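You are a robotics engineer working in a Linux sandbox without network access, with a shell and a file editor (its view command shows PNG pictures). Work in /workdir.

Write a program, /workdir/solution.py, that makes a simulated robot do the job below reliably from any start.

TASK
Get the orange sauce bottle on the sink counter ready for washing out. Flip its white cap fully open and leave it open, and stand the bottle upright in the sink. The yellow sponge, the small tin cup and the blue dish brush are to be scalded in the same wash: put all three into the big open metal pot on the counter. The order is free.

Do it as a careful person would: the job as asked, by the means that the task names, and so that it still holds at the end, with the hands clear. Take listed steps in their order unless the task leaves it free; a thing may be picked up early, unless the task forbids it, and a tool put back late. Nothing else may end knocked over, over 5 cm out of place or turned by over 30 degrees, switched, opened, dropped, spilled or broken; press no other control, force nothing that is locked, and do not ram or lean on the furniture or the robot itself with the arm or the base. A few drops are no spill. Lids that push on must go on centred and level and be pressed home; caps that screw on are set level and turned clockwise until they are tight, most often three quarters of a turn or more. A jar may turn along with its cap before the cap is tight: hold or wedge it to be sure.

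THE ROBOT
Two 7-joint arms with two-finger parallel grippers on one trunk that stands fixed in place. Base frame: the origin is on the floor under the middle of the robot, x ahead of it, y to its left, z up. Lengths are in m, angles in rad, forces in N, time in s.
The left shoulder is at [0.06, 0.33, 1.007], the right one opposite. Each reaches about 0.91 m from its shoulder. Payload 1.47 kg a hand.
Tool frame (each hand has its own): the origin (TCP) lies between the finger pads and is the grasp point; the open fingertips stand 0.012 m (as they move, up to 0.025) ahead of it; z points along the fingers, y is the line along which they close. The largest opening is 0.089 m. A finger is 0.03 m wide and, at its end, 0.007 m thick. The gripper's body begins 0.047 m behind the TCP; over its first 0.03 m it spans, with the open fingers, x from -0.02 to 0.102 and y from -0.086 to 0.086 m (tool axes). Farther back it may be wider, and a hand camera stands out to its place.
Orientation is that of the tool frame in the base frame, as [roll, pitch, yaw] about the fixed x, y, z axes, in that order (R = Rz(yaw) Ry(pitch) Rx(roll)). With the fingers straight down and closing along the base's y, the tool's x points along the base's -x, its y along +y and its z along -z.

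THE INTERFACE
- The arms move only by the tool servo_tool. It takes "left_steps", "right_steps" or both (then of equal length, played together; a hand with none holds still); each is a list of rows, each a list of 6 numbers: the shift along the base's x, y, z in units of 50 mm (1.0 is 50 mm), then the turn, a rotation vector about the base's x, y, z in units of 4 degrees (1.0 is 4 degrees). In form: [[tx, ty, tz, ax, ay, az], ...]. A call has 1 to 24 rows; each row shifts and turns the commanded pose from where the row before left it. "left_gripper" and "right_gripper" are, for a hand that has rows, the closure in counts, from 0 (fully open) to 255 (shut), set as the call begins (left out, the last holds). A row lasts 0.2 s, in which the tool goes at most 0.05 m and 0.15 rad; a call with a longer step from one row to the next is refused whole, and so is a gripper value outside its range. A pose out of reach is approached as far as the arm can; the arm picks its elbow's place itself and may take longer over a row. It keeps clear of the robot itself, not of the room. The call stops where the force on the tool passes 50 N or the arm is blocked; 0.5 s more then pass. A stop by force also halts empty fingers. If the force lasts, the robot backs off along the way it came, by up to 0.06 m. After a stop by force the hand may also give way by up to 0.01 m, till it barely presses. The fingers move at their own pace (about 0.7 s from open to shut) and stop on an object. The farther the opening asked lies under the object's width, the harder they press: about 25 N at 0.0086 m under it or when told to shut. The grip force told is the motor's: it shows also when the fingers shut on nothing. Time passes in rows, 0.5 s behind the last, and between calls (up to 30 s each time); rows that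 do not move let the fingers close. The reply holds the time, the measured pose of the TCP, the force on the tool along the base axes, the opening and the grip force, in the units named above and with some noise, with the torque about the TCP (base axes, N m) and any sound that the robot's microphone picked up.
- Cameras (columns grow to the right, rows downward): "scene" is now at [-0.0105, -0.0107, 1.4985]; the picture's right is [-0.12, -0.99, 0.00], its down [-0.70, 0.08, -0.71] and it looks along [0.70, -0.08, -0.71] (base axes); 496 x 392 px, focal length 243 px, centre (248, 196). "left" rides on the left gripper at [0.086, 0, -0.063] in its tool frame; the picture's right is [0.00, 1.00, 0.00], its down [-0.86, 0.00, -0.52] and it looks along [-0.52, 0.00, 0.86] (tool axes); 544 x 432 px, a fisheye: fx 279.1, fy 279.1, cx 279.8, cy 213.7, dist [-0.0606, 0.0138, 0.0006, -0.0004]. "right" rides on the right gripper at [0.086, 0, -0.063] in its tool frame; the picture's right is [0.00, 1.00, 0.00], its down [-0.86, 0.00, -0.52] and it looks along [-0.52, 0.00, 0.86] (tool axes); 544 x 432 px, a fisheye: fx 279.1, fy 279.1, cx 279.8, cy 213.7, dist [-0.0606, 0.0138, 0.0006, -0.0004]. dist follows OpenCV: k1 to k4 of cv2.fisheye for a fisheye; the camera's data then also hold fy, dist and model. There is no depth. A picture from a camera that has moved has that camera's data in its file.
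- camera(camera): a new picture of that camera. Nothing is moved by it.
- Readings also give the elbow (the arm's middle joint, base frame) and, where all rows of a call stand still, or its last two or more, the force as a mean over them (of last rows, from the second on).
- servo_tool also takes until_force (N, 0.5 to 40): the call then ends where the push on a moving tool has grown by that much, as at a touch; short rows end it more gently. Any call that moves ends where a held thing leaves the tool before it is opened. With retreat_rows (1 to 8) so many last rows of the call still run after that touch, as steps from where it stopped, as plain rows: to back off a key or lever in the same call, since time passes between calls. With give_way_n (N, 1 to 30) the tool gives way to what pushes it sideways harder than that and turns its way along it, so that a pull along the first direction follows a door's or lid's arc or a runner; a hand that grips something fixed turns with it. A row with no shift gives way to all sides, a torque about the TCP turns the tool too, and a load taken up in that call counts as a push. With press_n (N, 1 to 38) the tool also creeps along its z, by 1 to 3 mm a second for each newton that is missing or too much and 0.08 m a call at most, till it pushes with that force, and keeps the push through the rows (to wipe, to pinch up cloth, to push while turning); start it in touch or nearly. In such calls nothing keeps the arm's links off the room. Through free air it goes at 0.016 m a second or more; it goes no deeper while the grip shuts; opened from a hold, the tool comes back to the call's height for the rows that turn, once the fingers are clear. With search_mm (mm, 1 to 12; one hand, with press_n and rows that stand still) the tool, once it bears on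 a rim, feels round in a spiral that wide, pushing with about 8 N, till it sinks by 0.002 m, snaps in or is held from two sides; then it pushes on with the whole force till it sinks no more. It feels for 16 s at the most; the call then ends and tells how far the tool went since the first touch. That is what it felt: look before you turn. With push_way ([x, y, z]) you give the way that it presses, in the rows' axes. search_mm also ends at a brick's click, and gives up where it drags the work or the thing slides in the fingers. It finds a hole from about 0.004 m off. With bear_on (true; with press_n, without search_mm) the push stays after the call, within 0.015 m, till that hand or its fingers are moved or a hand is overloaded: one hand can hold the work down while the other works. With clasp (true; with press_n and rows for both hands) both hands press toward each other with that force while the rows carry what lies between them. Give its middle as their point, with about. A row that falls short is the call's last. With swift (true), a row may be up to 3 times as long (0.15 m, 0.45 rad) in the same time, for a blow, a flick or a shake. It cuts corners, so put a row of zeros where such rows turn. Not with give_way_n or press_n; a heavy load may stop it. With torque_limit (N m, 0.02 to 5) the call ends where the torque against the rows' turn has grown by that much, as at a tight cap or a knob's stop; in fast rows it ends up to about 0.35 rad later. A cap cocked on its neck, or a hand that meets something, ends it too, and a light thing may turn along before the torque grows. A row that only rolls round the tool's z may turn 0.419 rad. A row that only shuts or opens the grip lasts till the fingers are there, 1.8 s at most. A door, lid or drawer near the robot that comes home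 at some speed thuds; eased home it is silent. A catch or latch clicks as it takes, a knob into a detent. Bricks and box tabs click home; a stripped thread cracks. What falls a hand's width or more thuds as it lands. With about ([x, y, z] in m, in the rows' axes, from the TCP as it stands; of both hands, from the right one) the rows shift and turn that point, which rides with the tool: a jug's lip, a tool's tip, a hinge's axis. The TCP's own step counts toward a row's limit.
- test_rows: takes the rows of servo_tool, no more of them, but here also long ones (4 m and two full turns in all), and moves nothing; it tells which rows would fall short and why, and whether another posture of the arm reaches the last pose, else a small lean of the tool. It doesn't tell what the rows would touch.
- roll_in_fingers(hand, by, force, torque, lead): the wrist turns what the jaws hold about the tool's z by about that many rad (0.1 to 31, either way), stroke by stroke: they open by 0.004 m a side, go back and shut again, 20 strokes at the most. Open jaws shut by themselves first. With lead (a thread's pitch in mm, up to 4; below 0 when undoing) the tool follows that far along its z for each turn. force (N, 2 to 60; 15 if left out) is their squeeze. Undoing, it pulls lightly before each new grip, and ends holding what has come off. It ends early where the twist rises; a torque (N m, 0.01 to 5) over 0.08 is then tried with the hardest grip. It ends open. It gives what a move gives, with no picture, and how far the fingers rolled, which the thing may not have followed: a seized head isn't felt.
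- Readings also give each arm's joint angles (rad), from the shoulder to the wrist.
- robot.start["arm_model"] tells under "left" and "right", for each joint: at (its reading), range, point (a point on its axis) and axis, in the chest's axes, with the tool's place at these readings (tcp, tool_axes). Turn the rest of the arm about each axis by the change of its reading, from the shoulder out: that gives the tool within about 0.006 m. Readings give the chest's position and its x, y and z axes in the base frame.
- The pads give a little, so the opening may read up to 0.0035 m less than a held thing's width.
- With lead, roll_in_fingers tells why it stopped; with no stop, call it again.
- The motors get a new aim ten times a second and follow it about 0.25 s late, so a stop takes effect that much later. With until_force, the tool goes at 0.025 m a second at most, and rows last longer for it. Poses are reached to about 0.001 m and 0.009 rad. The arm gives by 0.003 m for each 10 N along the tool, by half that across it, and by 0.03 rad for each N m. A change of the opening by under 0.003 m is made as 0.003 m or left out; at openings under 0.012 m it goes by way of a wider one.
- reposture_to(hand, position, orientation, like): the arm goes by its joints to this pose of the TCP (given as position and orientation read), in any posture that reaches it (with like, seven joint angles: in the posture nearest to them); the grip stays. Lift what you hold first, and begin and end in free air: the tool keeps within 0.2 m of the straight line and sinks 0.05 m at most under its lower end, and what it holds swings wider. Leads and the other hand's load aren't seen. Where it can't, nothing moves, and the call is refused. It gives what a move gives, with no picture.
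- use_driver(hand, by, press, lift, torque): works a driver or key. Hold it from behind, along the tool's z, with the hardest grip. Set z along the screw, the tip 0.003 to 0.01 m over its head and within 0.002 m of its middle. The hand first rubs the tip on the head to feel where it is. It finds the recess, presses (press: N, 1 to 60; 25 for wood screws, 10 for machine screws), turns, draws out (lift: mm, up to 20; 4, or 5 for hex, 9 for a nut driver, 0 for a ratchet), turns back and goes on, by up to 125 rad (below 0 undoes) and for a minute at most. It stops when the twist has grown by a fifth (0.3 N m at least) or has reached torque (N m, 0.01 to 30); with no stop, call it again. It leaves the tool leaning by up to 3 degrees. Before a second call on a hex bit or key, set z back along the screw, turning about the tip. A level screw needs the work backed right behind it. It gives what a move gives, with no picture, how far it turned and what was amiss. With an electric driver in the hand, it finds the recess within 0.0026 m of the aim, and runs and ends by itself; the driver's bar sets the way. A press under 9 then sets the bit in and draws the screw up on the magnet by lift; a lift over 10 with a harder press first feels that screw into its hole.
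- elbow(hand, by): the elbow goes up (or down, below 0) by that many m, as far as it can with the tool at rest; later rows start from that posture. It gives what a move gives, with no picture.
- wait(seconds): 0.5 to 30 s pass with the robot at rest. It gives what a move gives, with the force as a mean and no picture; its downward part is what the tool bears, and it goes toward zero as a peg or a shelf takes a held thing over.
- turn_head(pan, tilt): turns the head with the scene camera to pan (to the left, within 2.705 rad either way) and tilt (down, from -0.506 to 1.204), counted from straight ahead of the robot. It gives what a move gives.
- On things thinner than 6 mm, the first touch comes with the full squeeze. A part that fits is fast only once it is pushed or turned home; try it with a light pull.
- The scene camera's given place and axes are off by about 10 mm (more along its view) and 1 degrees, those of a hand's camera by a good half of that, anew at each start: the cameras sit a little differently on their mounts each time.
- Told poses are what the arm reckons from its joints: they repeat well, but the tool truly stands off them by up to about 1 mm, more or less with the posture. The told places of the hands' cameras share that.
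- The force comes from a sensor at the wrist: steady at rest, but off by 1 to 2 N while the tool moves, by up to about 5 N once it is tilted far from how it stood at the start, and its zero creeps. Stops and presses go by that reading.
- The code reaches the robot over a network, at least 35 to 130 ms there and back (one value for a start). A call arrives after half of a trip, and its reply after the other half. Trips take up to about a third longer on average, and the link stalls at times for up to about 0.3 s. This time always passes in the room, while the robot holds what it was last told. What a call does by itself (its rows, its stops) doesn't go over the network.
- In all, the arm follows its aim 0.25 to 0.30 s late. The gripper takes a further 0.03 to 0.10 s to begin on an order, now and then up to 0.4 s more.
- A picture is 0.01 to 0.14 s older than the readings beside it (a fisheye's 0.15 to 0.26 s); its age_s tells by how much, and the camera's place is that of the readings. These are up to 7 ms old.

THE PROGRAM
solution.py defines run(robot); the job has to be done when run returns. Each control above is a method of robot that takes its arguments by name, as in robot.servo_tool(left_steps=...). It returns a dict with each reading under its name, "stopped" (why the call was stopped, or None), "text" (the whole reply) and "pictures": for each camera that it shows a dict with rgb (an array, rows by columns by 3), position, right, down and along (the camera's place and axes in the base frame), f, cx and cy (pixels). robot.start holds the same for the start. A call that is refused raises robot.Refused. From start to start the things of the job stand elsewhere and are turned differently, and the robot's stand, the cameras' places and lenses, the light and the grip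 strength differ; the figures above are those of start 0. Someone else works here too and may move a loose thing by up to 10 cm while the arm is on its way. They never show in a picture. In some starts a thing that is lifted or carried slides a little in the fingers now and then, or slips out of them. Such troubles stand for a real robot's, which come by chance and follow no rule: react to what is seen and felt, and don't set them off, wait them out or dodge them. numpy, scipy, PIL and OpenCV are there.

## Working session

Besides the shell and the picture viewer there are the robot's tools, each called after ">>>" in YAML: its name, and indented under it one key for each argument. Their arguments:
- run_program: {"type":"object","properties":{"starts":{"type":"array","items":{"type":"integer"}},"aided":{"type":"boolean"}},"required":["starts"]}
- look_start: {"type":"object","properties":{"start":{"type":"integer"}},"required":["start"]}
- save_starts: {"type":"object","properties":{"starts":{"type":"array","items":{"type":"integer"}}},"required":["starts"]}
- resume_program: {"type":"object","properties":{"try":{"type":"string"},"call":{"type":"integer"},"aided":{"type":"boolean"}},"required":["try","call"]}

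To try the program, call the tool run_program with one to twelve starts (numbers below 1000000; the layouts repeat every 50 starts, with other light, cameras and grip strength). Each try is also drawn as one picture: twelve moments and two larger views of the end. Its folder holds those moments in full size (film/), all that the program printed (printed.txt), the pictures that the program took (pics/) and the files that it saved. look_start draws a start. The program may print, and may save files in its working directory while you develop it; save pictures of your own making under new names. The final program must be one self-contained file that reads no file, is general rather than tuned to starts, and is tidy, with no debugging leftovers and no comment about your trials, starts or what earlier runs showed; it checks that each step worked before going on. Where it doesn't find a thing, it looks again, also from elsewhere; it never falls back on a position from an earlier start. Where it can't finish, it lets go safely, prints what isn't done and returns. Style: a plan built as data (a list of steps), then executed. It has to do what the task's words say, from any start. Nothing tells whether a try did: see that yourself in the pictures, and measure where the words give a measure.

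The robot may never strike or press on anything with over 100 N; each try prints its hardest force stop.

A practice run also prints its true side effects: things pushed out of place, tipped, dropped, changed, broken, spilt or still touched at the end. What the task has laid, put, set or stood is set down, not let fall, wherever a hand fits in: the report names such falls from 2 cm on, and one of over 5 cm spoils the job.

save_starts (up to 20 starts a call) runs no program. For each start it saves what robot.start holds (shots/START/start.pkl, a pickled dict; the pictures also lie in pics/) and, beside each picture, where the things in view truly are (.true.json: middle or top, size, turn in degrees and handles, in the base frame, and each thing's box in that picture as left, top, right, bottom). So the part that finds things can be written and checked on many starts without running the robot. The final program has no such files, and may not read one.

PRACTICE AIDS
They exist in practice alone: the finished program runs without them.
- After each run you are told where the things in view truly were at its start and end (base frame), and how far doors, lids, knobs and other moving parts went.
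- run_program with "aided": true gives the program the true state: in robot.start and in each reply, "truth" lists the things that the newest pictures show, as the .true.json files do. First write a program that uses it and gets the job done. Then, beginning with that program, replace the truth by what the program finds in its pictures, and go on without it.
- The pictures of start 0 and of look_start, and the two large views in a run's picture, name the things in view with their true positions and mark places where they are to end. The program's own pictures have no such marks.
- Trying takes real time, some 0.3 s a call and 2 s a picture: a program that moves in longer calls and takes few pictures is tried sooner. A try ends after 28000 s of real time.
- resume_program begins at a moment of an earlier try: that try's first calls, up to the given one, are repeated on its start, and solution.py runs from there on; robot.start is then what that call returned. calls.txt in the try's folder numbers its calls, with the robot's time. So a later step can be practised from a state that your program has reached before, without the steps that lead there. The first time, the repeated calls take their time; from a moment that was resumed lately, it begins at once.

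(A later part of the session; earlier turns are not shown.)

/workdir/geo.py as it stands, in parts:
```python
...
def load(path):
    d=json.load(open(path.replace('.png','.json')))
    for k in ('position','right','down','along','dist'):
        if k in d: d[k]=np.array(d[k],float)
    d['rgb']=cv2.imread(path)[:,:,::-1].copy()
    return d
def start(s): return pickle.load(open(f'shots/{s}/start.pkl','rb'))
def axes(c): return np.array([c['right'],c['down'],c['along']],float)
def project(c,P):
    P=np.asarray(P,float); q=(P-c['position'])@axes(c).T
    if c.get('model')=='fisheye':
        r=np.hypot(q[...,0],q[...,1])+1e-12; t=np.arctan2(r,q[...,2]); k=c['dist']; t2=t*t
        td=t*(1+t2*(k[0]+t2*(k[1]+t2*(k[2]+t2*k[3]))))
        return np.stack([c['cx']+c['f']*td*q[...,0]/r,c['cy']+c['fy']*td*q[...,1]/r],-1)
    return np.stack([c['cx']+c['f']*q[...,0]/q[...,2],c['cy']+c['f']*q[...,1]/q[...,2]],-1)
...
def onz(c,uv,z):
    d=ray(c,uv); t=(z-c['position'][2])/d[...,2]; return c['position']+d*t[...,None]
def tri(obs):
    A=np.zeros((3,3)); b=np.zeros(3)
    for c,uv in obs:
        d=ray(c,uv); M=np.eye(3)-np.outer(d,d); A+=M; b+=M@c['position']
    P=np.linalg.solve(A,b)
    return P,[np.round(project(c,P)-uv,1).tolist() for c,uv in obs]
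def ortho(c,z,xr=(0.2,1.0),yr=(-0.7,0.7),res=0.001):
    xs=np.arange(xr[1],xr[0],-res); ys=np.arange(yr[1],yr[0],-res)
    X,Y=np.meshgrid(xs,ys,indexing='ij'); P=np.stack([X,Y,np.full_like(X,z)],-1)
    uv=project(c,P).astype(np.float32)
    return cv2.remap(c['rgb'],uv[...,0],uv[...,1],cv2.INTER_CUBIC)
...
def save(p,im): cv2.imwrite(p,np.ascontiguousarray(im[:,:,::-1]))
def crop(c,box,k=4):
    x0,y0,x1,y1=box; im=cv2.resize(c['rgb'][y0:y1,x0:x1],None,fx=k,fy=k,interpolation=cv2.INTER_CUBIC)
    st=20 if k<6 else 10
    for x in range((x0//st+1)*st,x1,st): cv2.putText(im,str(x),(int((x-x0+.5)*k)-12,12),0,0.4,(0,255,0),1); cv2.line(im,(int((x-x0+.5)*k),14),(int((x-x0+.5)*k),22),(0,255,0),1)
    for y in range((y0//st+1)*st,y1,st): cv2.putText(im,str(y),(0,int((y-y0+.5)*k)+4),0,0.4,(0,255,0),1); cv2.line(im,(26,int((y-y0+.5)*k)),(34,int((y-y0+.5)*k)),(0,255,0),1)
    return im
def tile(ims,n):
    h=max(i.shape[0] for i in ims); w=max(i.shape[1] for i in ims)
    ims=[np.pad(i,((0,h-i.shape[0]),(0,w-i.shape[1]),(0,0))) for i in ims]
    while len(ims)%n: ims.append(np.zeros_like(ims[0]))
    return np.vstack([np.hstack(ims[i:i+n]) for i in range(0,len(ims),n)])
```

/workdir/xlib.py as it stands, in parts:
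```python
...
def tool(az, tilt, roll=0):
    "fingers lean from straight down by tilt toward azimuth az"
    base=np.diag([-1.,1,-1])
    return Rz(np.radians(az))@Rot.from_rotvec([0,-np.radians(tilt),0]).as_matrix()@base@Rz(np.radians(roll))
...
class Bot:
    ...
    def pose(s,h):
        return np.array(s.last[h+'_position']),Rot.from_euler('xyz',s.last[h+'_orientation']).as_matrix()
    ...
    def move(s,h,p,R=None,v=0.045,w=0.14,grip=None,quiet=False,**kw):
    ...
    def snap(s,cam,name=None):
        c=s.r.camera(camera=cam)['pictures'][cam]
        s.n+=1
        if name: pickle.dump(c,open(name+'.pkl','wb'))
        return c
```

View /workdir/tmp/a.png

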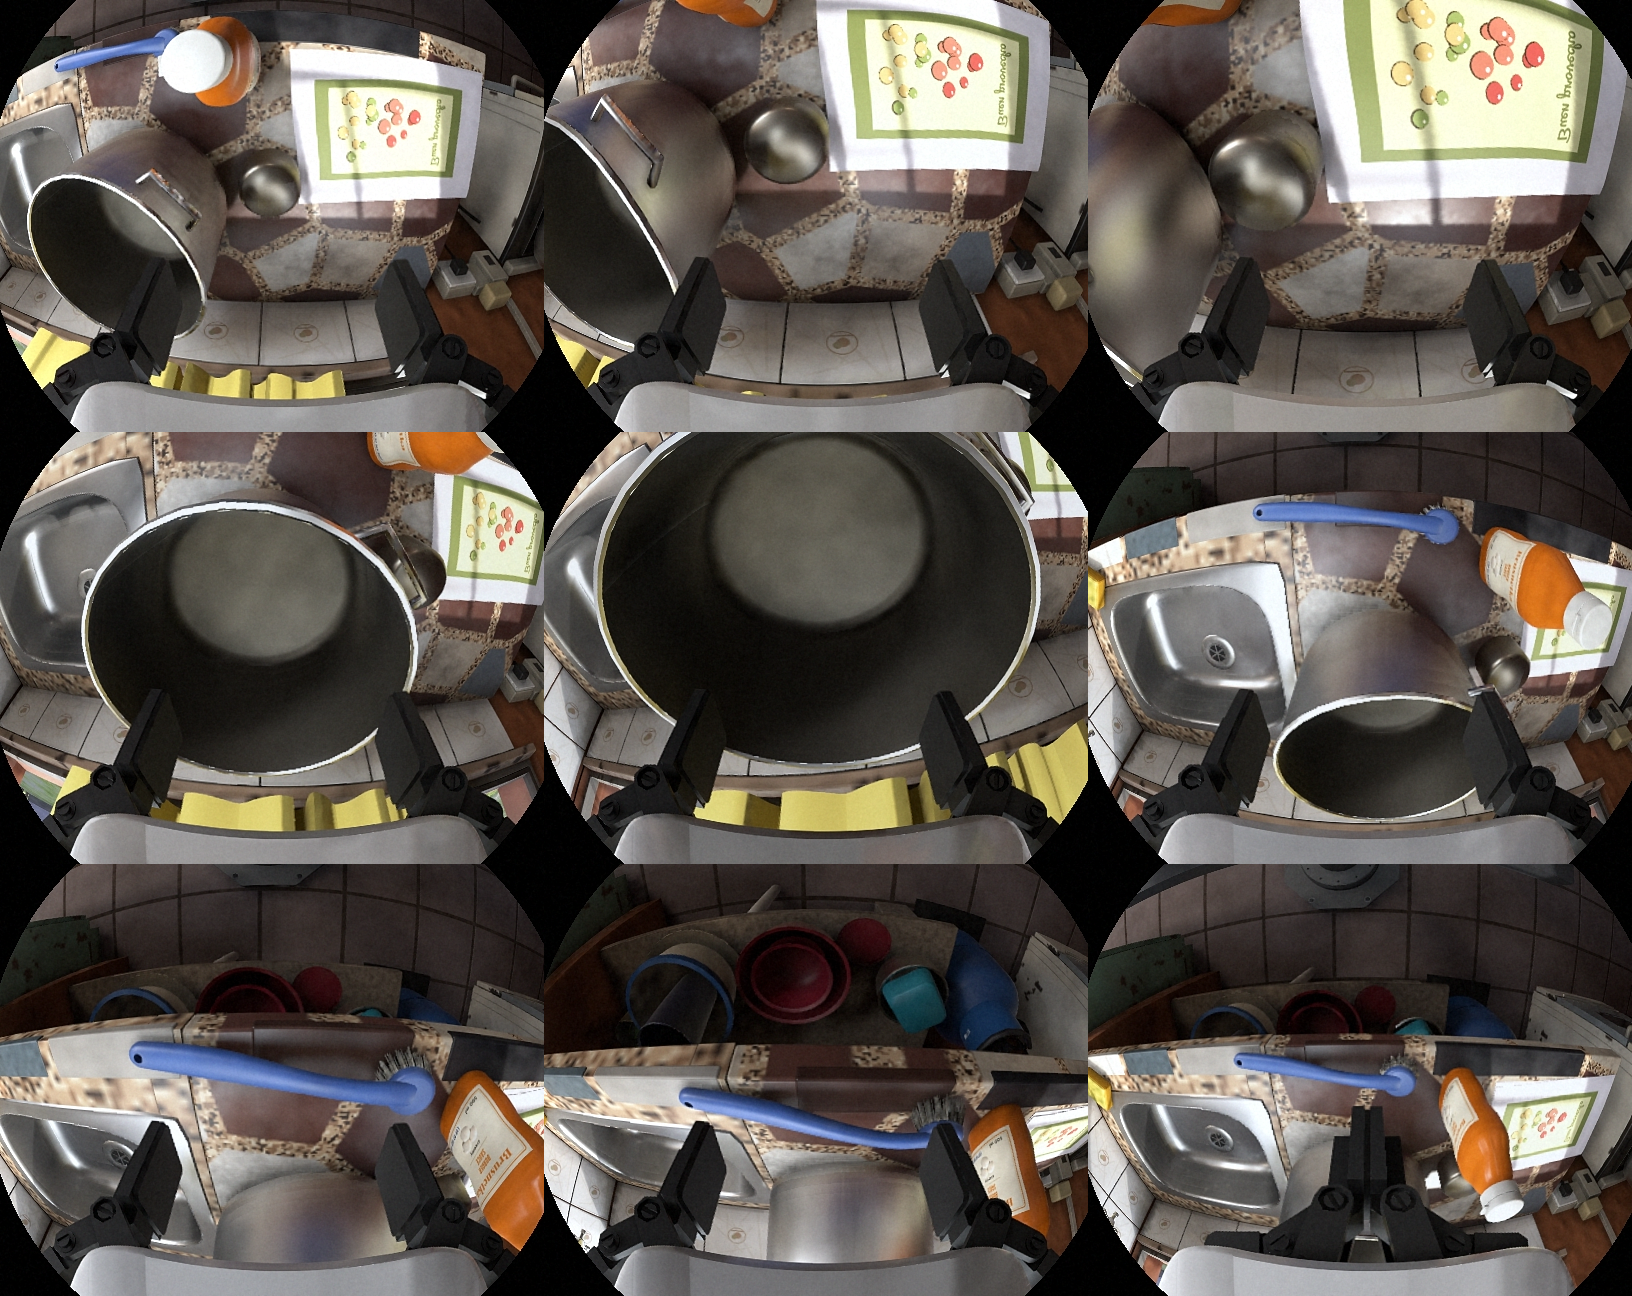

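View /workdir/tmp/b.png

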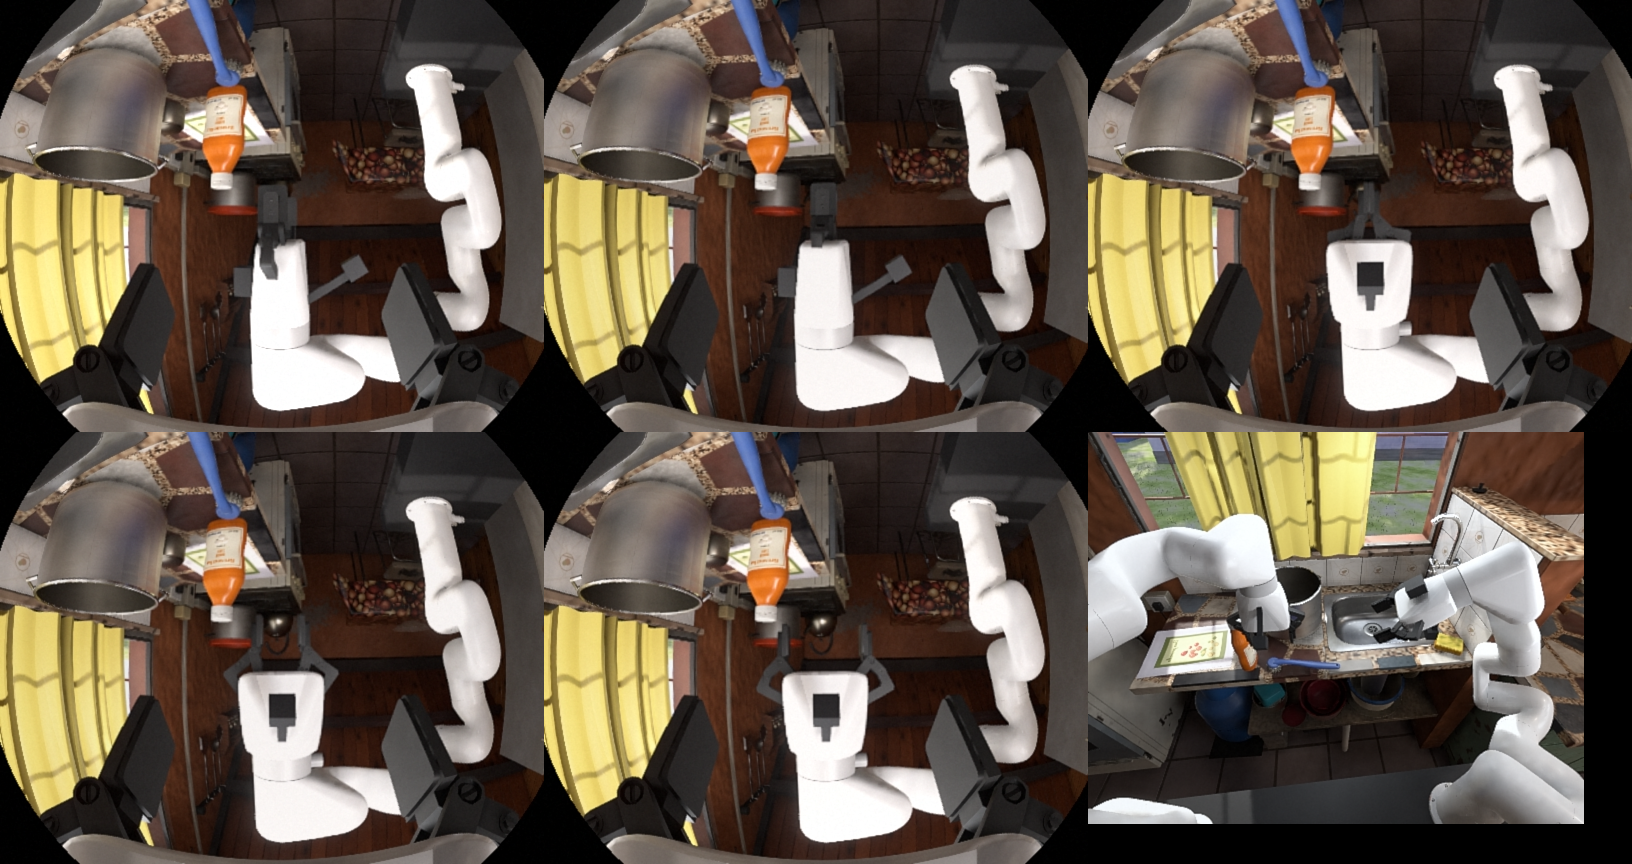

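```bash
cd /workdir; cat > cal.py <<'EOF'
from geo import *
from scipy.optimize import least_squares
from scipy.spatial.transform import Rotation as Rot
import time
def corrected(c,e):
    A=axes(c); d=dict(c); d['position']=c['position']+e[:3]@A
    B=Rot.from_rotvec(e[3:]).as_matrix().T@A
    d['right'],d['down'],d['along']=B
    return d
XR=(0.35,1.0);YR=(-0.62,0.66);RES=0.0012
def feats(c,z):
    im=ortho(c,z,XR,YR,RES); g=cv2.cvtColor(im,cv2.COLOR_RGB2GRAY)
    g=cv2.createCLAHE(3.0,(6,6)).apply(g)
    kp,de=cv2.SIFT_create(3000,contrastThreshold=0.02).detectAndCompute(g,None)
    pt=np.array([k.pt for k in kp]); P=np.c_[XR[1]-pt[:,1]*RES,YR[1]-pt[:,0]*RES,np.full(len(pt),z)]
    return P,project(c,P),de
def calibrate(views,z0=0.83):
    F=[feats(c,z0) for n,c in views]; pairs=[]
    for i in range(len(views)):
        for j in range(i):
            near=(np.linalg.norm(F[i][0][:,None,:2]-F[j][0][None,:,:2],axis=2)<0.04).astype(np.uint8)
            ms=cv2.BFMatcher().knnMatch(F[i][2],F[j][2],2,mask=near)
            g=np.array([(m[0].queryIdx,m[0].trainIdx) for m in ms if len(m)==2 and m[0].distance<0.65*m[1].distance])
            if len(g)>=10: pairs.append((i,j,F[i][1][g[:,0]],F[j][1][g[:,1]]))
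    names=sorted({n for n,c in views})
    def res(x):
        cs=[corrected(c,x[1+6*names.index(n):7+6*names.index(n)]) for n,c in views]
        return np.concatenate([(onz(cs[i],a,x[0])-onz(cs[j],b,x[0]))[:,:2].ravel()/0.001 for i,j,a,b in pairs]+[x[1:]/np.tile([.006]*3+[.012]*3,len(names))])
    x=np.r_[z0,np.zeros(6*len(names))]
    for fs in (4,1,0.7): x=least_squares(res,x,loss='cauchy',f_scale=fs,x_scale=0.01).x
    r=res(x)[:-6*len(names)]; print('matches',len(r)//2,'median',np.median(abs(r)),'inl',np.mean(abs(r)<1.5))
    return x[0],{n:x[1+6*k:7+6*k] for k,n in enumerate(names)}
if __name__=='__main__':
    l4=lambda n: pickle.load(open('runs/004_start0/'+n+'.pkl','rb')); l5=lambda n: pickle.load(open('runs/005_start0/'+n+'.pkl','rb'))
    V=[('left',l4(n)) for n in 'l0 l1 c0 c1 c2 c5'.split()]+[('left',l5(n)) for n in 'a0 a1 a5 a6'.split()]+[('right',l4(n)) for n in 'r0 r1'.split()]+[('right',l5('h0')),('scene',l4('s0')),('right',start(0)['pictures']['right'])]
    t=time.time(); z,E=calibrate(V); print(z,{k:np.round(v*1000,1) for k,v in E.items()},time.time()-t)
    pickle.dump((z,E),open('tmp/cal0.pkl','wb'))
    L=lambda n: corrected(l4(n),E['left'])
    print('cap',tri([(L('c0'),(269.5,250)),(L('c1'),(294.5,224.5)),(L('c2'),(298.5,212)),(L('c3'),(300,213.5)),(L('c4'),(293,224)),(L('c5'),(277.5,229))]))
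    for sub in ([0,1,4,5,10,11],[0,3,4,5,10,11,13,14]):
        z,E=calibrate([V[i] for i in sub]); print(z,{k:np.round(v*1000,1) for k,v in E.items()})
EOF
python3 cal.py
```

```text
matches 18131 median 1.1741211951469266 inl 0.5796426010699907
0.8306823547851004 {'left': array([ 2.1,  7.8, -2.9,  2.6,  4.1, -9.3]), 'right': array([-1. ,  9.4,  5.6,  9. ,  9.1,  0.4]), 'scene': array([ -0.8, -11.9, -19.9,  -3.2,  -0.2, -12.9])} 31.43397068977356
cap (array([0.53094671, 0.23093989, 1.03727429]), [[0.4, -1.1], [-1.6, 0.5], [0.5, -1.8], [-0.8, -0.8], [-0.5, -0.2], [-1.2, 2.3]])
matches 2472 median 0.933146274441729 inl 0.6409789644012945
0.8298785781849934 {'left': array([  1.4,   6.1,  -3.1,   0.2,   7.8, -10.9]), 'right': array([2.3, 7.6, 9.5, 5. , 9.1, 1.4])}
matches 4327 median 1.2457003566522518 inl 0.5581234111393575
0.8305953806351637 {'left': array([ 2.2,  3.7, -2.4, -4.6,  5.3, -8.8]), 'right': array([3.9, 5. , 8.7, 2. , 6.7, 3.4]), 'scene': array([ -2.5,  -4.9, -16.1,   3.6,  -0.7, -10.7])}
```

```bash
cd /workdir; python3 - <<'EOF'
s=open('xlib.py').read()
s=s.replace("        c=s.r.camera(camera=cam)['pictures'][cam]\n","        s.last=s.r.wait(seconds=0.5)\n        c=s.r.camera(camera=cam)['pictures'][cam]\n        if cam!='scene': c['tool']=s.pose(cam)\n")
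open('xlib.py','w').write(s)
EOF
cat > x1.py <<'EOF'
def run(robot):
    b=Bot(robot)
    b.move('right',[0.38,-0.28,1.25],tool(0,0))
    b.move('left',[0.42,0.33,1.20],tool(0,0)); b.snap('scene','s0'); b.snap('left','l0'); b.snap('right','r0')
    b.move('left',[0.62,0.30,1.12],tool(0,0)); b.snap('left','l1')
    b.move('left',[0.60,0.36,1.10],tool(70,0)); b.snap('left','l2')
    b.move('left',[0.60,0.36,1.05],tool(110,10)); b.snap('left','l3')
    b.move('left',[0.66,0.36,1.0],tool(20,0)); b.snap('left','l4')
    b.move('left',[0.66,0.36,1.1],tool(20,0))
    b.move('left',[0.68,0.11,1.08],tool(0,5)); b.snap('left','l5')
    b.move('left',[0.55,0.06,1.10],tool(0,0)); b.snap('left','l6')
    b.move('left',[0.50,0.04,0.97],tool(0,0)); b.snap('left','l7')
    b.move('left',[0.42,0.04,0.95],tool(0,25)); b.snap('left','l8')
    b.move('left',[0.42,0.04,1.12],tool(0,25)); b.move('left',[0.42,0.33,1.12],tool(0,25)); b.snap('left','l9')
    b.move('right',[0.55,-0.28,1.05],tool(0,0)); b.snap('right','r1')
    b.move('right',[0.55,-0.15,1.05],tool(60,0)); b.snap('right','r2')
    b.move('right',[0.50,-0.10,1.05],tool(90,10)); b.snap('right','r3')
    b.move('right',[0.48,-0.30,0.97],tool(20,20)); b.snap('right','r4')
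    b.move('right',[0.50,-0.42,0.97],tool(0,0)); b.snap('right','r5')
    b.move('right',[0.68,-0.28,0.95],tool(0,0)); b.snap('right','r6')
    b.move('right',[0.49,-0.28,0.90],tool(0,0),grip=255)
    b.move('right',[0.49,-0.28,0.80],v=0.006,until_force=3); print(b.pose('right')[0])
    b.move('right',[0.49,-0.28,0.90],tool(0,0),grip=0)
    b.move('right',[0.49,-0.28,0.80],v=0.006,until_force=3); print(b.pose('right')[0])
    b.move('right',[0.49,-0.28,0.90],tool(0,0),grip=255)
    for x,y in ((0.66,-0.28),(0.66,-0.19),(0.72,-0.19),(0.66,-0.36)):
        b.move('right',[x,y,0.88],tool(0,0))
        b.move('right',[x,y,0.76],tool(0,0),v=0.02)
        b.move('right',[x,y,0.65],v=0.006,until_force=3); print(b.pose('right')[0])
        b.move('right',[x,y,0.88],tool(0,0))
EOF
sed -i 's/((0.66,-0.28),(0.66,-0.19),(0.72,-0.19),(0.66,-0.36))/((0.70,-0.28),(0.70,-0.19),(0.74,-0.19),(0.70,-0.36))/' x1.py
cat xlib.py x1.py > solution.py
```

```text
(no output)
```

>>> run_program:
  starts: [0]

```text
start 0: the program ran to its end; ended at 97 s after 76 calls; force stops 0; side effects: none; picture: runs/006_start0/film.png
truly, at the start (base frame, m): 
truly, at the end (base frame, m): 
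.0 stop None q [-0.49, 1.632, 1.653, 1.257, -1.662, 1.63, -2.377]
right move [ 0.7  -0.19  0.65] err [0.0001 0.0007 0.0785] rot 0 F [-0.1, 0.2, 0.8] w 0.0 stop stopped in row 7 (right hand): the force on the tool changed by as much as was asked; the commanded pose now lies on the row's line, as far along as the tool got q [-0.487, 1.677, 1.625, 1.25, -1.695, 1.588, -2.382]
[ 0.7001 -0.1893  0.7285]
right move [ 0.7  -0.19  0.88] err [-0.0005 -0.0011 -0.0002] rot 0.3 F [0.3, 0.3, -0.2] w 0.0 stop None q [-0.45, 1.466, 1.772, 1.175, -1.55, 1.792, -2.402]
right move [ 0.74 -0.19  0.88] err [0.     0.0012 0.0001] rot 0.2 F [0.6, -0.1, -0.1] w 0.0 stop None q [-0.244, 1.428, 1.717, 0.81, -1.564, 1.773, -2.564]
right move [ 0.74 -0.19  0.76] err [ 0.0006 -0.0003  0.0001] rot 0.4 F [0.3, 0.3, 0.1] w 0.0 stop None q [-0.312, 1.6, 1.63, 0.932, -1.628, 1.599, -2.531]
right move [ 0.74 -0.19  0.65] err [ 0.0009 -0.0011  0.0784] rot 0 F [-0.2, 0.4, 0.7] w 0.0 stop stopped in row 7 (right hand): the force on the tool changed by as much as was asked; the commanded pose now lies on the row's line, as far along as the tool got q [-0.309, 1.653, 1.623, 0.922, -1.667, 1.562, -2.534]
[ 0.7409 -0.1911  0.7284]
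right move [ 0.74 -0.19  0.88] err [-0.0012  0.0004 -0.0006] rot 0.4 F [0.1, 0.2, -0.3] w 0.0 stop None q [-0.248, 1.419, 1.698, 0.82, -1.552, 1.77, -2.553]
right move [ 0.7  -0.36  0.88] err [ 0.0043  0.0235 -0.0002] rot 1.0 F [-0.1, 0.0, 0.1] w 0.0 stop stopped in row 4 (right hand): the arm was blocked (forearm on something outside); the commanded pose is now the measured one q [-0.714, 1.468, 1.775, 1.243, -1.541, 1.794, -2.618]
right move [ 0.7  -0.36  0.76] err [0.003  0.0267 0.1082] rot 1.8 F [0.4, 0.1, 0.2] w 0.0 stop stopped in row 3 (right hand): the arm was blocked (forearm on something outside); the commanded pose is now the measured one q [-0.726, 1.478, 1.751, 1.272, -1.546, 1.766, -2.613]
right move [ 0.7  -0.36  0.65] err [0.0026 0.0329 0.1952] rot 0 F [0.4, 0.2, 0.2] w 0.0 stop stopped in row 7 (right hand): the arm was blocked (forearm on something outside); the commanded pose is now the measured one q [-0.737, 1.496, 1.707, 1.314, -1.557, 1.716, -2.608]
[ 0.7026 -0.3271  0.8452]
right move [ 0.7  -0.36  0.88] err [ 0.0022  0.0326 -0.0328] rot 3.0 F [0.6, 0.3, 0.5] w 0.0 stop stopped in row 2 (right hand): the arm was blocked (forearm on something outside); the commanded pose is now the measured one q [-0.731, 1.485, 1.703, 1.3, -1.539, 1.724, -2.615]
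```

```bash
cd /workdir; cut -c1-250 runs/006_start0/printed.txt | sed 's/stop stopped.*the tool got/TOUCH/' | head -48; cat > t.py <<'EOF'
from cal import *
l=lambda n: pickle.load(open('runs/006_start0/'+n+'.pkl','rb'))
V=[('left',l(f'l{i}')) for i in (0,1,2,3,4,6,7,8,9)]+[('right',l(f'r{i}')) for i in range(6)]+[('scene',l('s0'))]
t=time.time(); z,E=calibrate(V); print(z,{k:np.round(v*1000,1) for k,v in E.items()},time.time()-t)
pickle.dump((z,E),open('tmp/cal0.pkl','wb'))
for sub in (range(9),range(9,15),[0,2,7,9,11,13]):
    z,E=calibrate([V[i] for i in sub]); print(z,{k:np.round(v*1000,1) for k,v in E.items()})
EOF
python3 t.py
```

```text
right move [ 0.38 -0.28  1.25] err [-0.0004  0.     -0.0001] rot 0.1 F [-0.2, 0.4, 0.1] w 0.0888 stop None q [0.62, -0.349, -0.312, 1.525, -0.112, 1.948, -2.859]
left move [0.42 0.33 1.2 ] err [-0.0002 -0.0004 -0.0006] rot 0.1 F [0.1, 0.1, 0.2] w 0.0888 stop None q [0.632, -0.347, -0.459, 1.667, -0.157, 1.785, -2.979]
left move [0.62 0.3  1.12] err [-0.0008  0.0018  0.0015] rot 0.2 F [-0.1, -0.1, 0.0] w 0.0888 stop None q [2.485, -0.552, -2.002, 1.133, -0.504, 1.733, -2.812]
left move [0.6  0.36 1.1 ] err [ 0.0009 -0.0009 -0.0014] rot 0.3 F [-0.1, 0.0, 0.1] w 0.0888 stop None q [2.351, -0.365, -2.182, 1.351, -0.291, 1.576, -1.784]
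left move [0.6  0.36 1.05] err [-0.0003 -0.0008  0.0006] rot 0.3 F [0.0, 0.0, -0.1] w 0.0888 stop None q [2.512, -0.367, -2.316, 1.442, -0.421, 1.546, -1.016]
left move [0.66 0.36 1.  ] err [-0.0002 -0.0003 -0.0003] rot 0.3 F [-0.2, 0.0, 0.0] w 0.0888 stop None q [2.412, -0.67, -2.103, 1.319, -0.569, 1.464, -2.525]
left move [0.66 0.36 1.1 ] err [ 0.0001  0.0012 -0.001 ] rot 0.2 F [0.1, 0.2, -0.5] w 0.0888 stop None q [2.578, -0.702, -2.096, 0.922, -0.607, 1.775, -2.573]
left move [0.68 0.11 1.08] err [-0.0022  0.0093  0.0005] rot 0.7 F [-0.2, 0.1, 0.2] w 0.0888 stop None q [3.065, -1.009, -1.628, 0.675, -1.213, 1.897, -2.484]
left move [0.55 0.06 1.1 ] err [0.0003 0.0011 0.0007] rot 0.3 F [0.4, 0.8, 0.0] w 0.0888 stop None q [2.82, -0.916, -1.422, 1.183, -0.991, 1.916, -2.126]
left move [0.5  0.04 0.97] err [-0.0001 -0.0002 -0.0009] rot 0.2 F [-0.1, 0.1, 0.2] w 0.0888 stop None q [2.613, -1.077, -1.408, 1.721, -1.056, 1.639, -1.89]
left move [0.42 0.04 0.95] err [ 0.     -0.0003 -0.0007] rot 0.3 F [-0.5, -0.1, 0.5] w 0.0888 stop None q [2.349, -0.981, -1.22, 2.314, -1.36, 1.417, -1.499]
left move [0.42 0.04 1.12] err [-0.0008  0.0005  0.0011] rot 0.2 F [-0.5, -0.4, 0.3] w 0.0888 stop None q [2.388, -0.866, -0.948, 1.943, -1.121, 1.707, -1.698]
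left move [0.42 0.33 1.12] err [-0.0001  0.0007 -0.0012] rot 0.2 F [-0.4, -0.2, 0.5] w 0.0888 stop None q [1.761, -1.47, -0.583, 2.26, -1.185, 1.986, -2.149]
right move [ 0.55 -0.28  1.05] err [ 0.0006 -0.0005  0.0005] rot 0.1 F [0.0, 0.0, 0.3] w 0.0888 stop None q [0.557, 0.054, -0.469, 1.742, 0.024, 1.353, -3.06]
right move [ 0.55 -0.15  1.05] err [ 0.0002 -0.0003  0.0007] rot 0.3 F [0.2, 0.4, 0.3] w 0.0888 stop None q [-0.431, 1.48, 2.29, 1.501, -1.51, 2.293, -3.06]
right move [ 0.5  -0.1   1.05] err [ 0.0492 -0.0488 -0.001 ] rot 31.2 F [0.3, 0.1, -0.1] w 0.0888 stop None q [-0.414, 1.504, 2.314, 1.506, -1.538, 2.318, -3.061]
right move [ 0.48 -0.3   0.97] err [-0.0007 -0.0006  0.0007] rot 0.4 F [0.4, -0.2, 0.0] w 0.0888 stop None q [-1.297, 1.827, 2.213, 2.398, -1.511, 1.916, -2.489]
right move [ 0.5  -0.42  0.97] err [-0.0042  0.0126 -0.0016] rot 2.9 F [0.4, 0.1, 0.0] w 0.0888 stop stopped in row 4 (right hand): the arm was blocked; the commanded pose is now the measured one q [-1.326, 1.604, 2.143, 2.037, -1.349, 2.072, -2.426]
right move [ 0.68 -0.28  0.95] err [ 0.0009 -0.0016 -0.002 ] rot 0.6 F [0.7, 0.3, 0.2] w 0.0888 stop None q [-0.625, 1.41, 1.899, 1.234, -1.513, 1.941, -2.491]
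right move [ 0.49 -0.28  0.9 ] err [-0.0004 -0.0004  0.    ] rot 0.1 F [0.3, 0.3, 0.0] w 0.0 stop None q [-1.14, 1.644, 1.983, 2.161, -1.398, 1.951, -2.101]
right move [ 0.49 -0.28  0.8 ] err [-0.0001 -0.0005  0.0545] rot 0 F [0.0, 0.3, 1.0] w 0.0 stop stopped in row 9 (right hand): the force on the tool changed by as much as was asked; the commanded pose now lies on the row's line, as far along as the t
[ 0.4899 -0.2805  0.8545]
right move [ 0.49 -0.28  0.9 ] err [0.0001 0.0012 0.0006] rot 0.4 F [0.3, 0.2, 0.1] w 0.0888 stop None q [-1.141, 1.639, 1.981, 2.164, -1.398, 1.944, -2.101]
right move [ 0.49 -0.28  0.8 ] err [ 0.0001 -0.0004  0.0425] rot 0 F [0.1, 0.4, 0.9] w 0.0888 stop stopped in row 12 (right hand): the force on the tool changed by as much as was asked; the commanded pose now lies on the row's line, as far along as t
[ 0.4901 -0.2804  0.8425]
right move [ 0.49 -0.28  0.9 ] err [-0.0004 -0.0001  0.0001] rot 0.5 F [0.4, 0.3, -0.2] w 0.0 stop None q [-1.141, 1.63, 1.976, 2.154, -1.382, 1.943, -2.107]
right move [ 0.7  -0.28  0.88] err [ 0.0001 -0.0002 -0.0003] rot 0.2 F [0.1, 0.6, 0.4] w 0.0 stop None q [-0.625, 1.506, 1.826, 1.251, -1.587, 1.833, -2.51]
right move [ 0.7  -0.28  0.76] err [ 0.0004 -0.0007 -0.0004] rot 0.4 F [0.0, -0.3, -0.2] w 0.0 stop None q [-0.672, 1.676, 1.696, 1.335, -1.709, 1.672, -2.494]
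right move [ 0.7  -0.28  0.65] err [ 0.0008 -0.0009  0.0784] rot 0 F [0.0, 0.2, 1.4] w 0.0 stop stopped in row 7 (right hand): the force on the tool changed by as much as was asked; the commanded pose now lies on the row's line, as far along as the t
[ 0.7008 -0.2809  0.7284]
right move [ 0.7  -0.28  0.88] err [-0.0008  0.0007 -0.0002] rot 0.3 F [0.1, 0.1, 0.1] w 0.0 stop None q [-0.632, 1.492, 1.805, 1.258, -1.564, 1.815, -2.506]
right move [ 0.7  -0.19  0.88] err [ 0.0008 -0.0006 -0.0001] rot 0.4 F [0.3, 0.0, 0.0] w 0.0 stop None q [-0.431, 1.473, 1.787, 1.152, -1.571, 1.813, -2.405]
right move [ 0.7  -0.19  0.76] err [0.0002 0.0003 0.0007] rot 0.4 F [0.2, 0.6, 0.1] w 0.0 stop None q [-0.49, 1.632, 1.653, 1.257, -1.662, 1.63, -2.377]
right move [ 0.7  -0.19  0.65] err [0.0001 0.0007 0.0785] rot 0 F [-0.1, 0.2, 0.8] w 0.0 stop stopped in row 7 (right hand): the force on the tool changed by as much as was asked; the commanded pose now lies on the row's line, as far along as the too
[ 0.7001 -0.1893  0.7285]
right move [ 0.7  -0.19  0.88] err [-0.0005 -0.0011 -0.0002] rot 0.3 F [0.3, 0.3, -0.2] w 0.0 stop None q [-0.45, 1.466, 1.772, 1.175, -1.55, 1.792, -2.402]
right move [ 0.74 -0.19  0.88] err [0.     0.0012 0.0001] rot 0.2 F [0.6, -0.1, -0.1] w 0.0 stop None q [-0.244, 1.428, 1.717, 0.81, -1.564, 1.773, -2.564]
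right move [ 0.74 -0.19  0.76] err [ 0.0006 -0.0003  0.0001] rot 0.4 F [0.3, 0.3, 0.1] w 0.0 stop None q [-0.312, 1.6, 1.63, 0.932, -1.628, 1.599, -2.531]
right move [ 0.74 -0.19  0.65] err [ 0.0009 -0.0011  0.0784] rot 0 F [-0.2, 0.4, 0.7] w 0.0 stop stopped in row 7 (right hand): the force on the tool changed by as much as was asked; the commanded pose now lies on the row's line, as far along as the 
[ 0.7409 -0.1911  0.7284]
right move [ 0.74 -0.19  0.88] err [-0.0012  0.0004 -0.0006] rot 0.4 F [0.1, 0.2, -0.3] w 0.0 stop None q [-0.248, 1.419, 1.698, 0.82, -1.552, 1.77, -2.553]
right move [ 0.7  -0.36  0.88] err [ 0.0043  0.0235 -0.0002] rot 1.0 F [-0.1, 0.0, 0.1] w 0.0 stop stopped in row 4 (right hand): the arm was blocked (forearm on something outside); the commanded pose is now the measured one q [-0.714, 1.468, 1.775, 
right move [ 0.7  -0.36  0.76] err [0.003  0.0267 0.1082] rot 1.8 F [0.4, 0.1, 0.2] w 0.0 stop stopped in row 3 (right hand): the arm was blocked (forearm on something outside); the commanded pose is now the measured one q [-0.726, 1.478, 1.751, 1.27
right move [ 0.7  -0.36  0.65] err [0.0026 0.0329 0.1952] rot 0 F [0.4, 0.2, 0.2] w 0.0 stop stopped in row 7 (right hand): the arm was blocked (forearm on something outside); the commanded pose is now the measured one q [-0.737, 1.496, 1.707, 1.314,
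[ 0.7026 -0.3271  0.8452]
right move [ 0.7  -0.36  0.88] err [ 0.0022  0.0326 -0.0328] rot 3.0 F [0.6, 0.3, 0.5] w 0.0 stop stopped in row 2 (right hand): the arm was blocked (forearm on something outside); the commanded pose is now the measured one q [-0.731, 1.485, 1.703, 1
matches 16268 median 0.7134147265092927 inl 0.7158532087533809
0.8308858607685443 {'left': array([ 1. ,  4.1, -2.9, -1.6,  4.6, -8.7]), 'right': array([0.5, 6.4, 5.1, 8. , 6.9, 2.2]), 'scene': array([ -1.9,  -7.7, -18.7,  -0.7,   1.3, -11.8])} 30.475433349609375
matches 7998 median 0.6098917723768582 inl 0.7548762190547637
0.8314728560419001 {'left': array([ 0.7,  4.6, -3.9, -2.2,  5. , -9.5])}
matches 3204 median 0.501754221873485 inl 0.7593632958801498
0.8298061815732329 {'right': array([ 1.5,  5.6,  6.6,  8.3,  7.9, -0.1])}
matches 1424 median 0.6311453412723433 inl 0.7152387640449438
0.8325008213320861 {'left': array([ 2.7,  5.6, -3.5,  0.2,  2.8, -8.7]), 'right': array([ 1.7,  8.3,  4.1, 10.7,  7.6,  1.8])}
```

View /workdir/runs/006_start0/film.png

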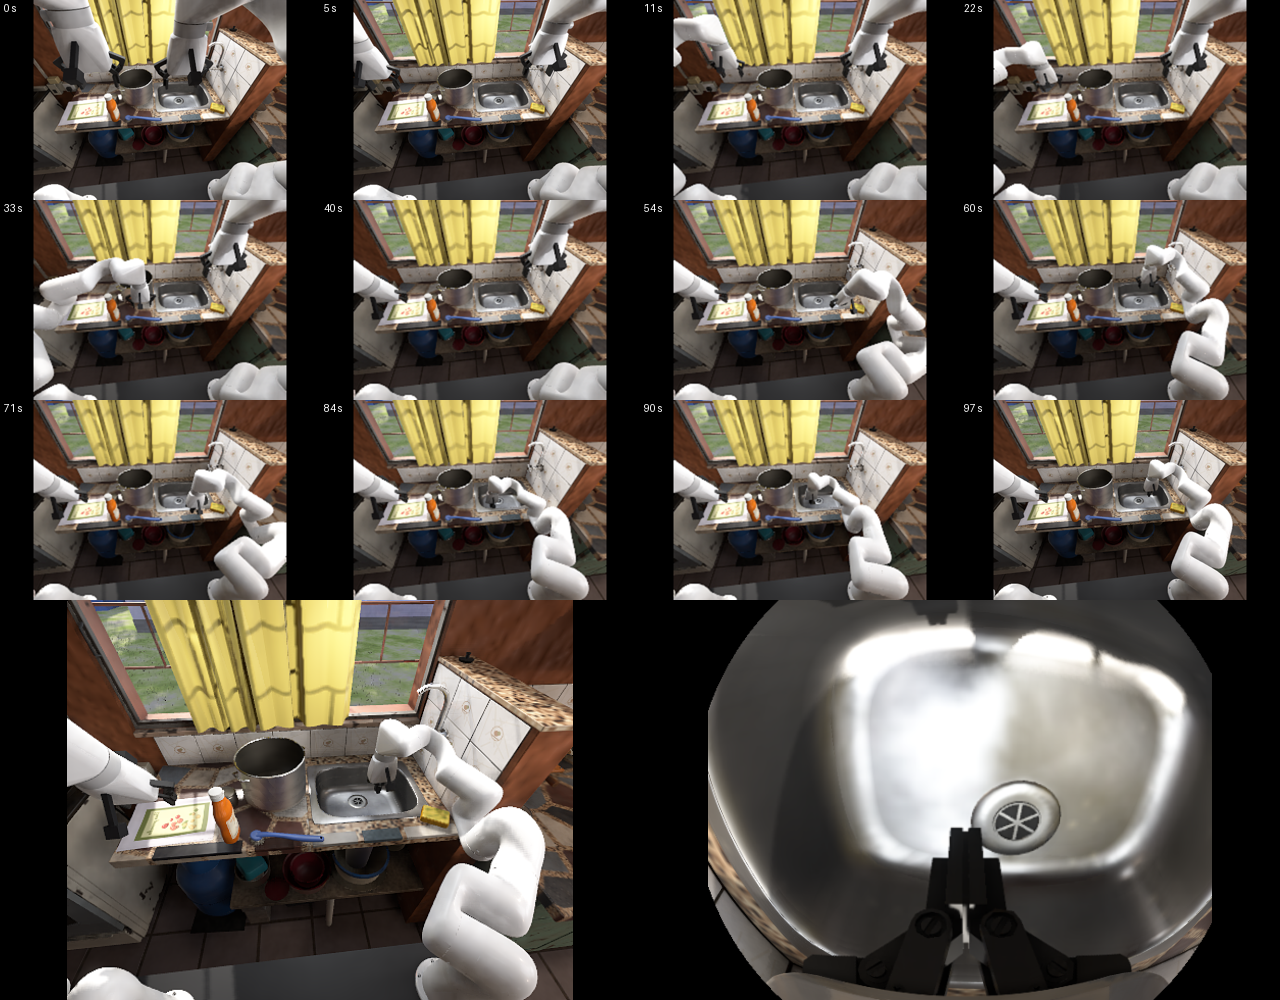

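```bash
cd /workdir; cat > t.py <<'EOF'
from cal import *
z,E=pickle.load(open('tmp/cal0.pkl','rb'))
def l(n,run='006'):
    c=pickle.load(open(f'runs/{run}_start0/'+n+'.pkl','rb')); return corrected(c,E['right' if n[0] in 'rh' else 'scene' if n[0]=='s' else 'left'])
def around(c,P,w,k):
    u,v=project(c,P).astype(int); u=min(max(u,w),544-w); v=min(max(v,w),432-w); return crop(c,(u-w,v-w,u+w,v+w),k)
if __name__=='__main__':
    save('tmp/a.png',tile([around(l(n),[0.685,0.26,0.86],60,4) for n in 'l0 l1 l2 l3 l4 l5 l6 l9'.split()],4))
    save('tmp/b.png',tile([l(n)['rgb'] for n in 'l2 l3 l7 l8 l9 r2 r3 r4 r5'.split()],3))
EOF
python3 t.py
```

```text
(no output)
```

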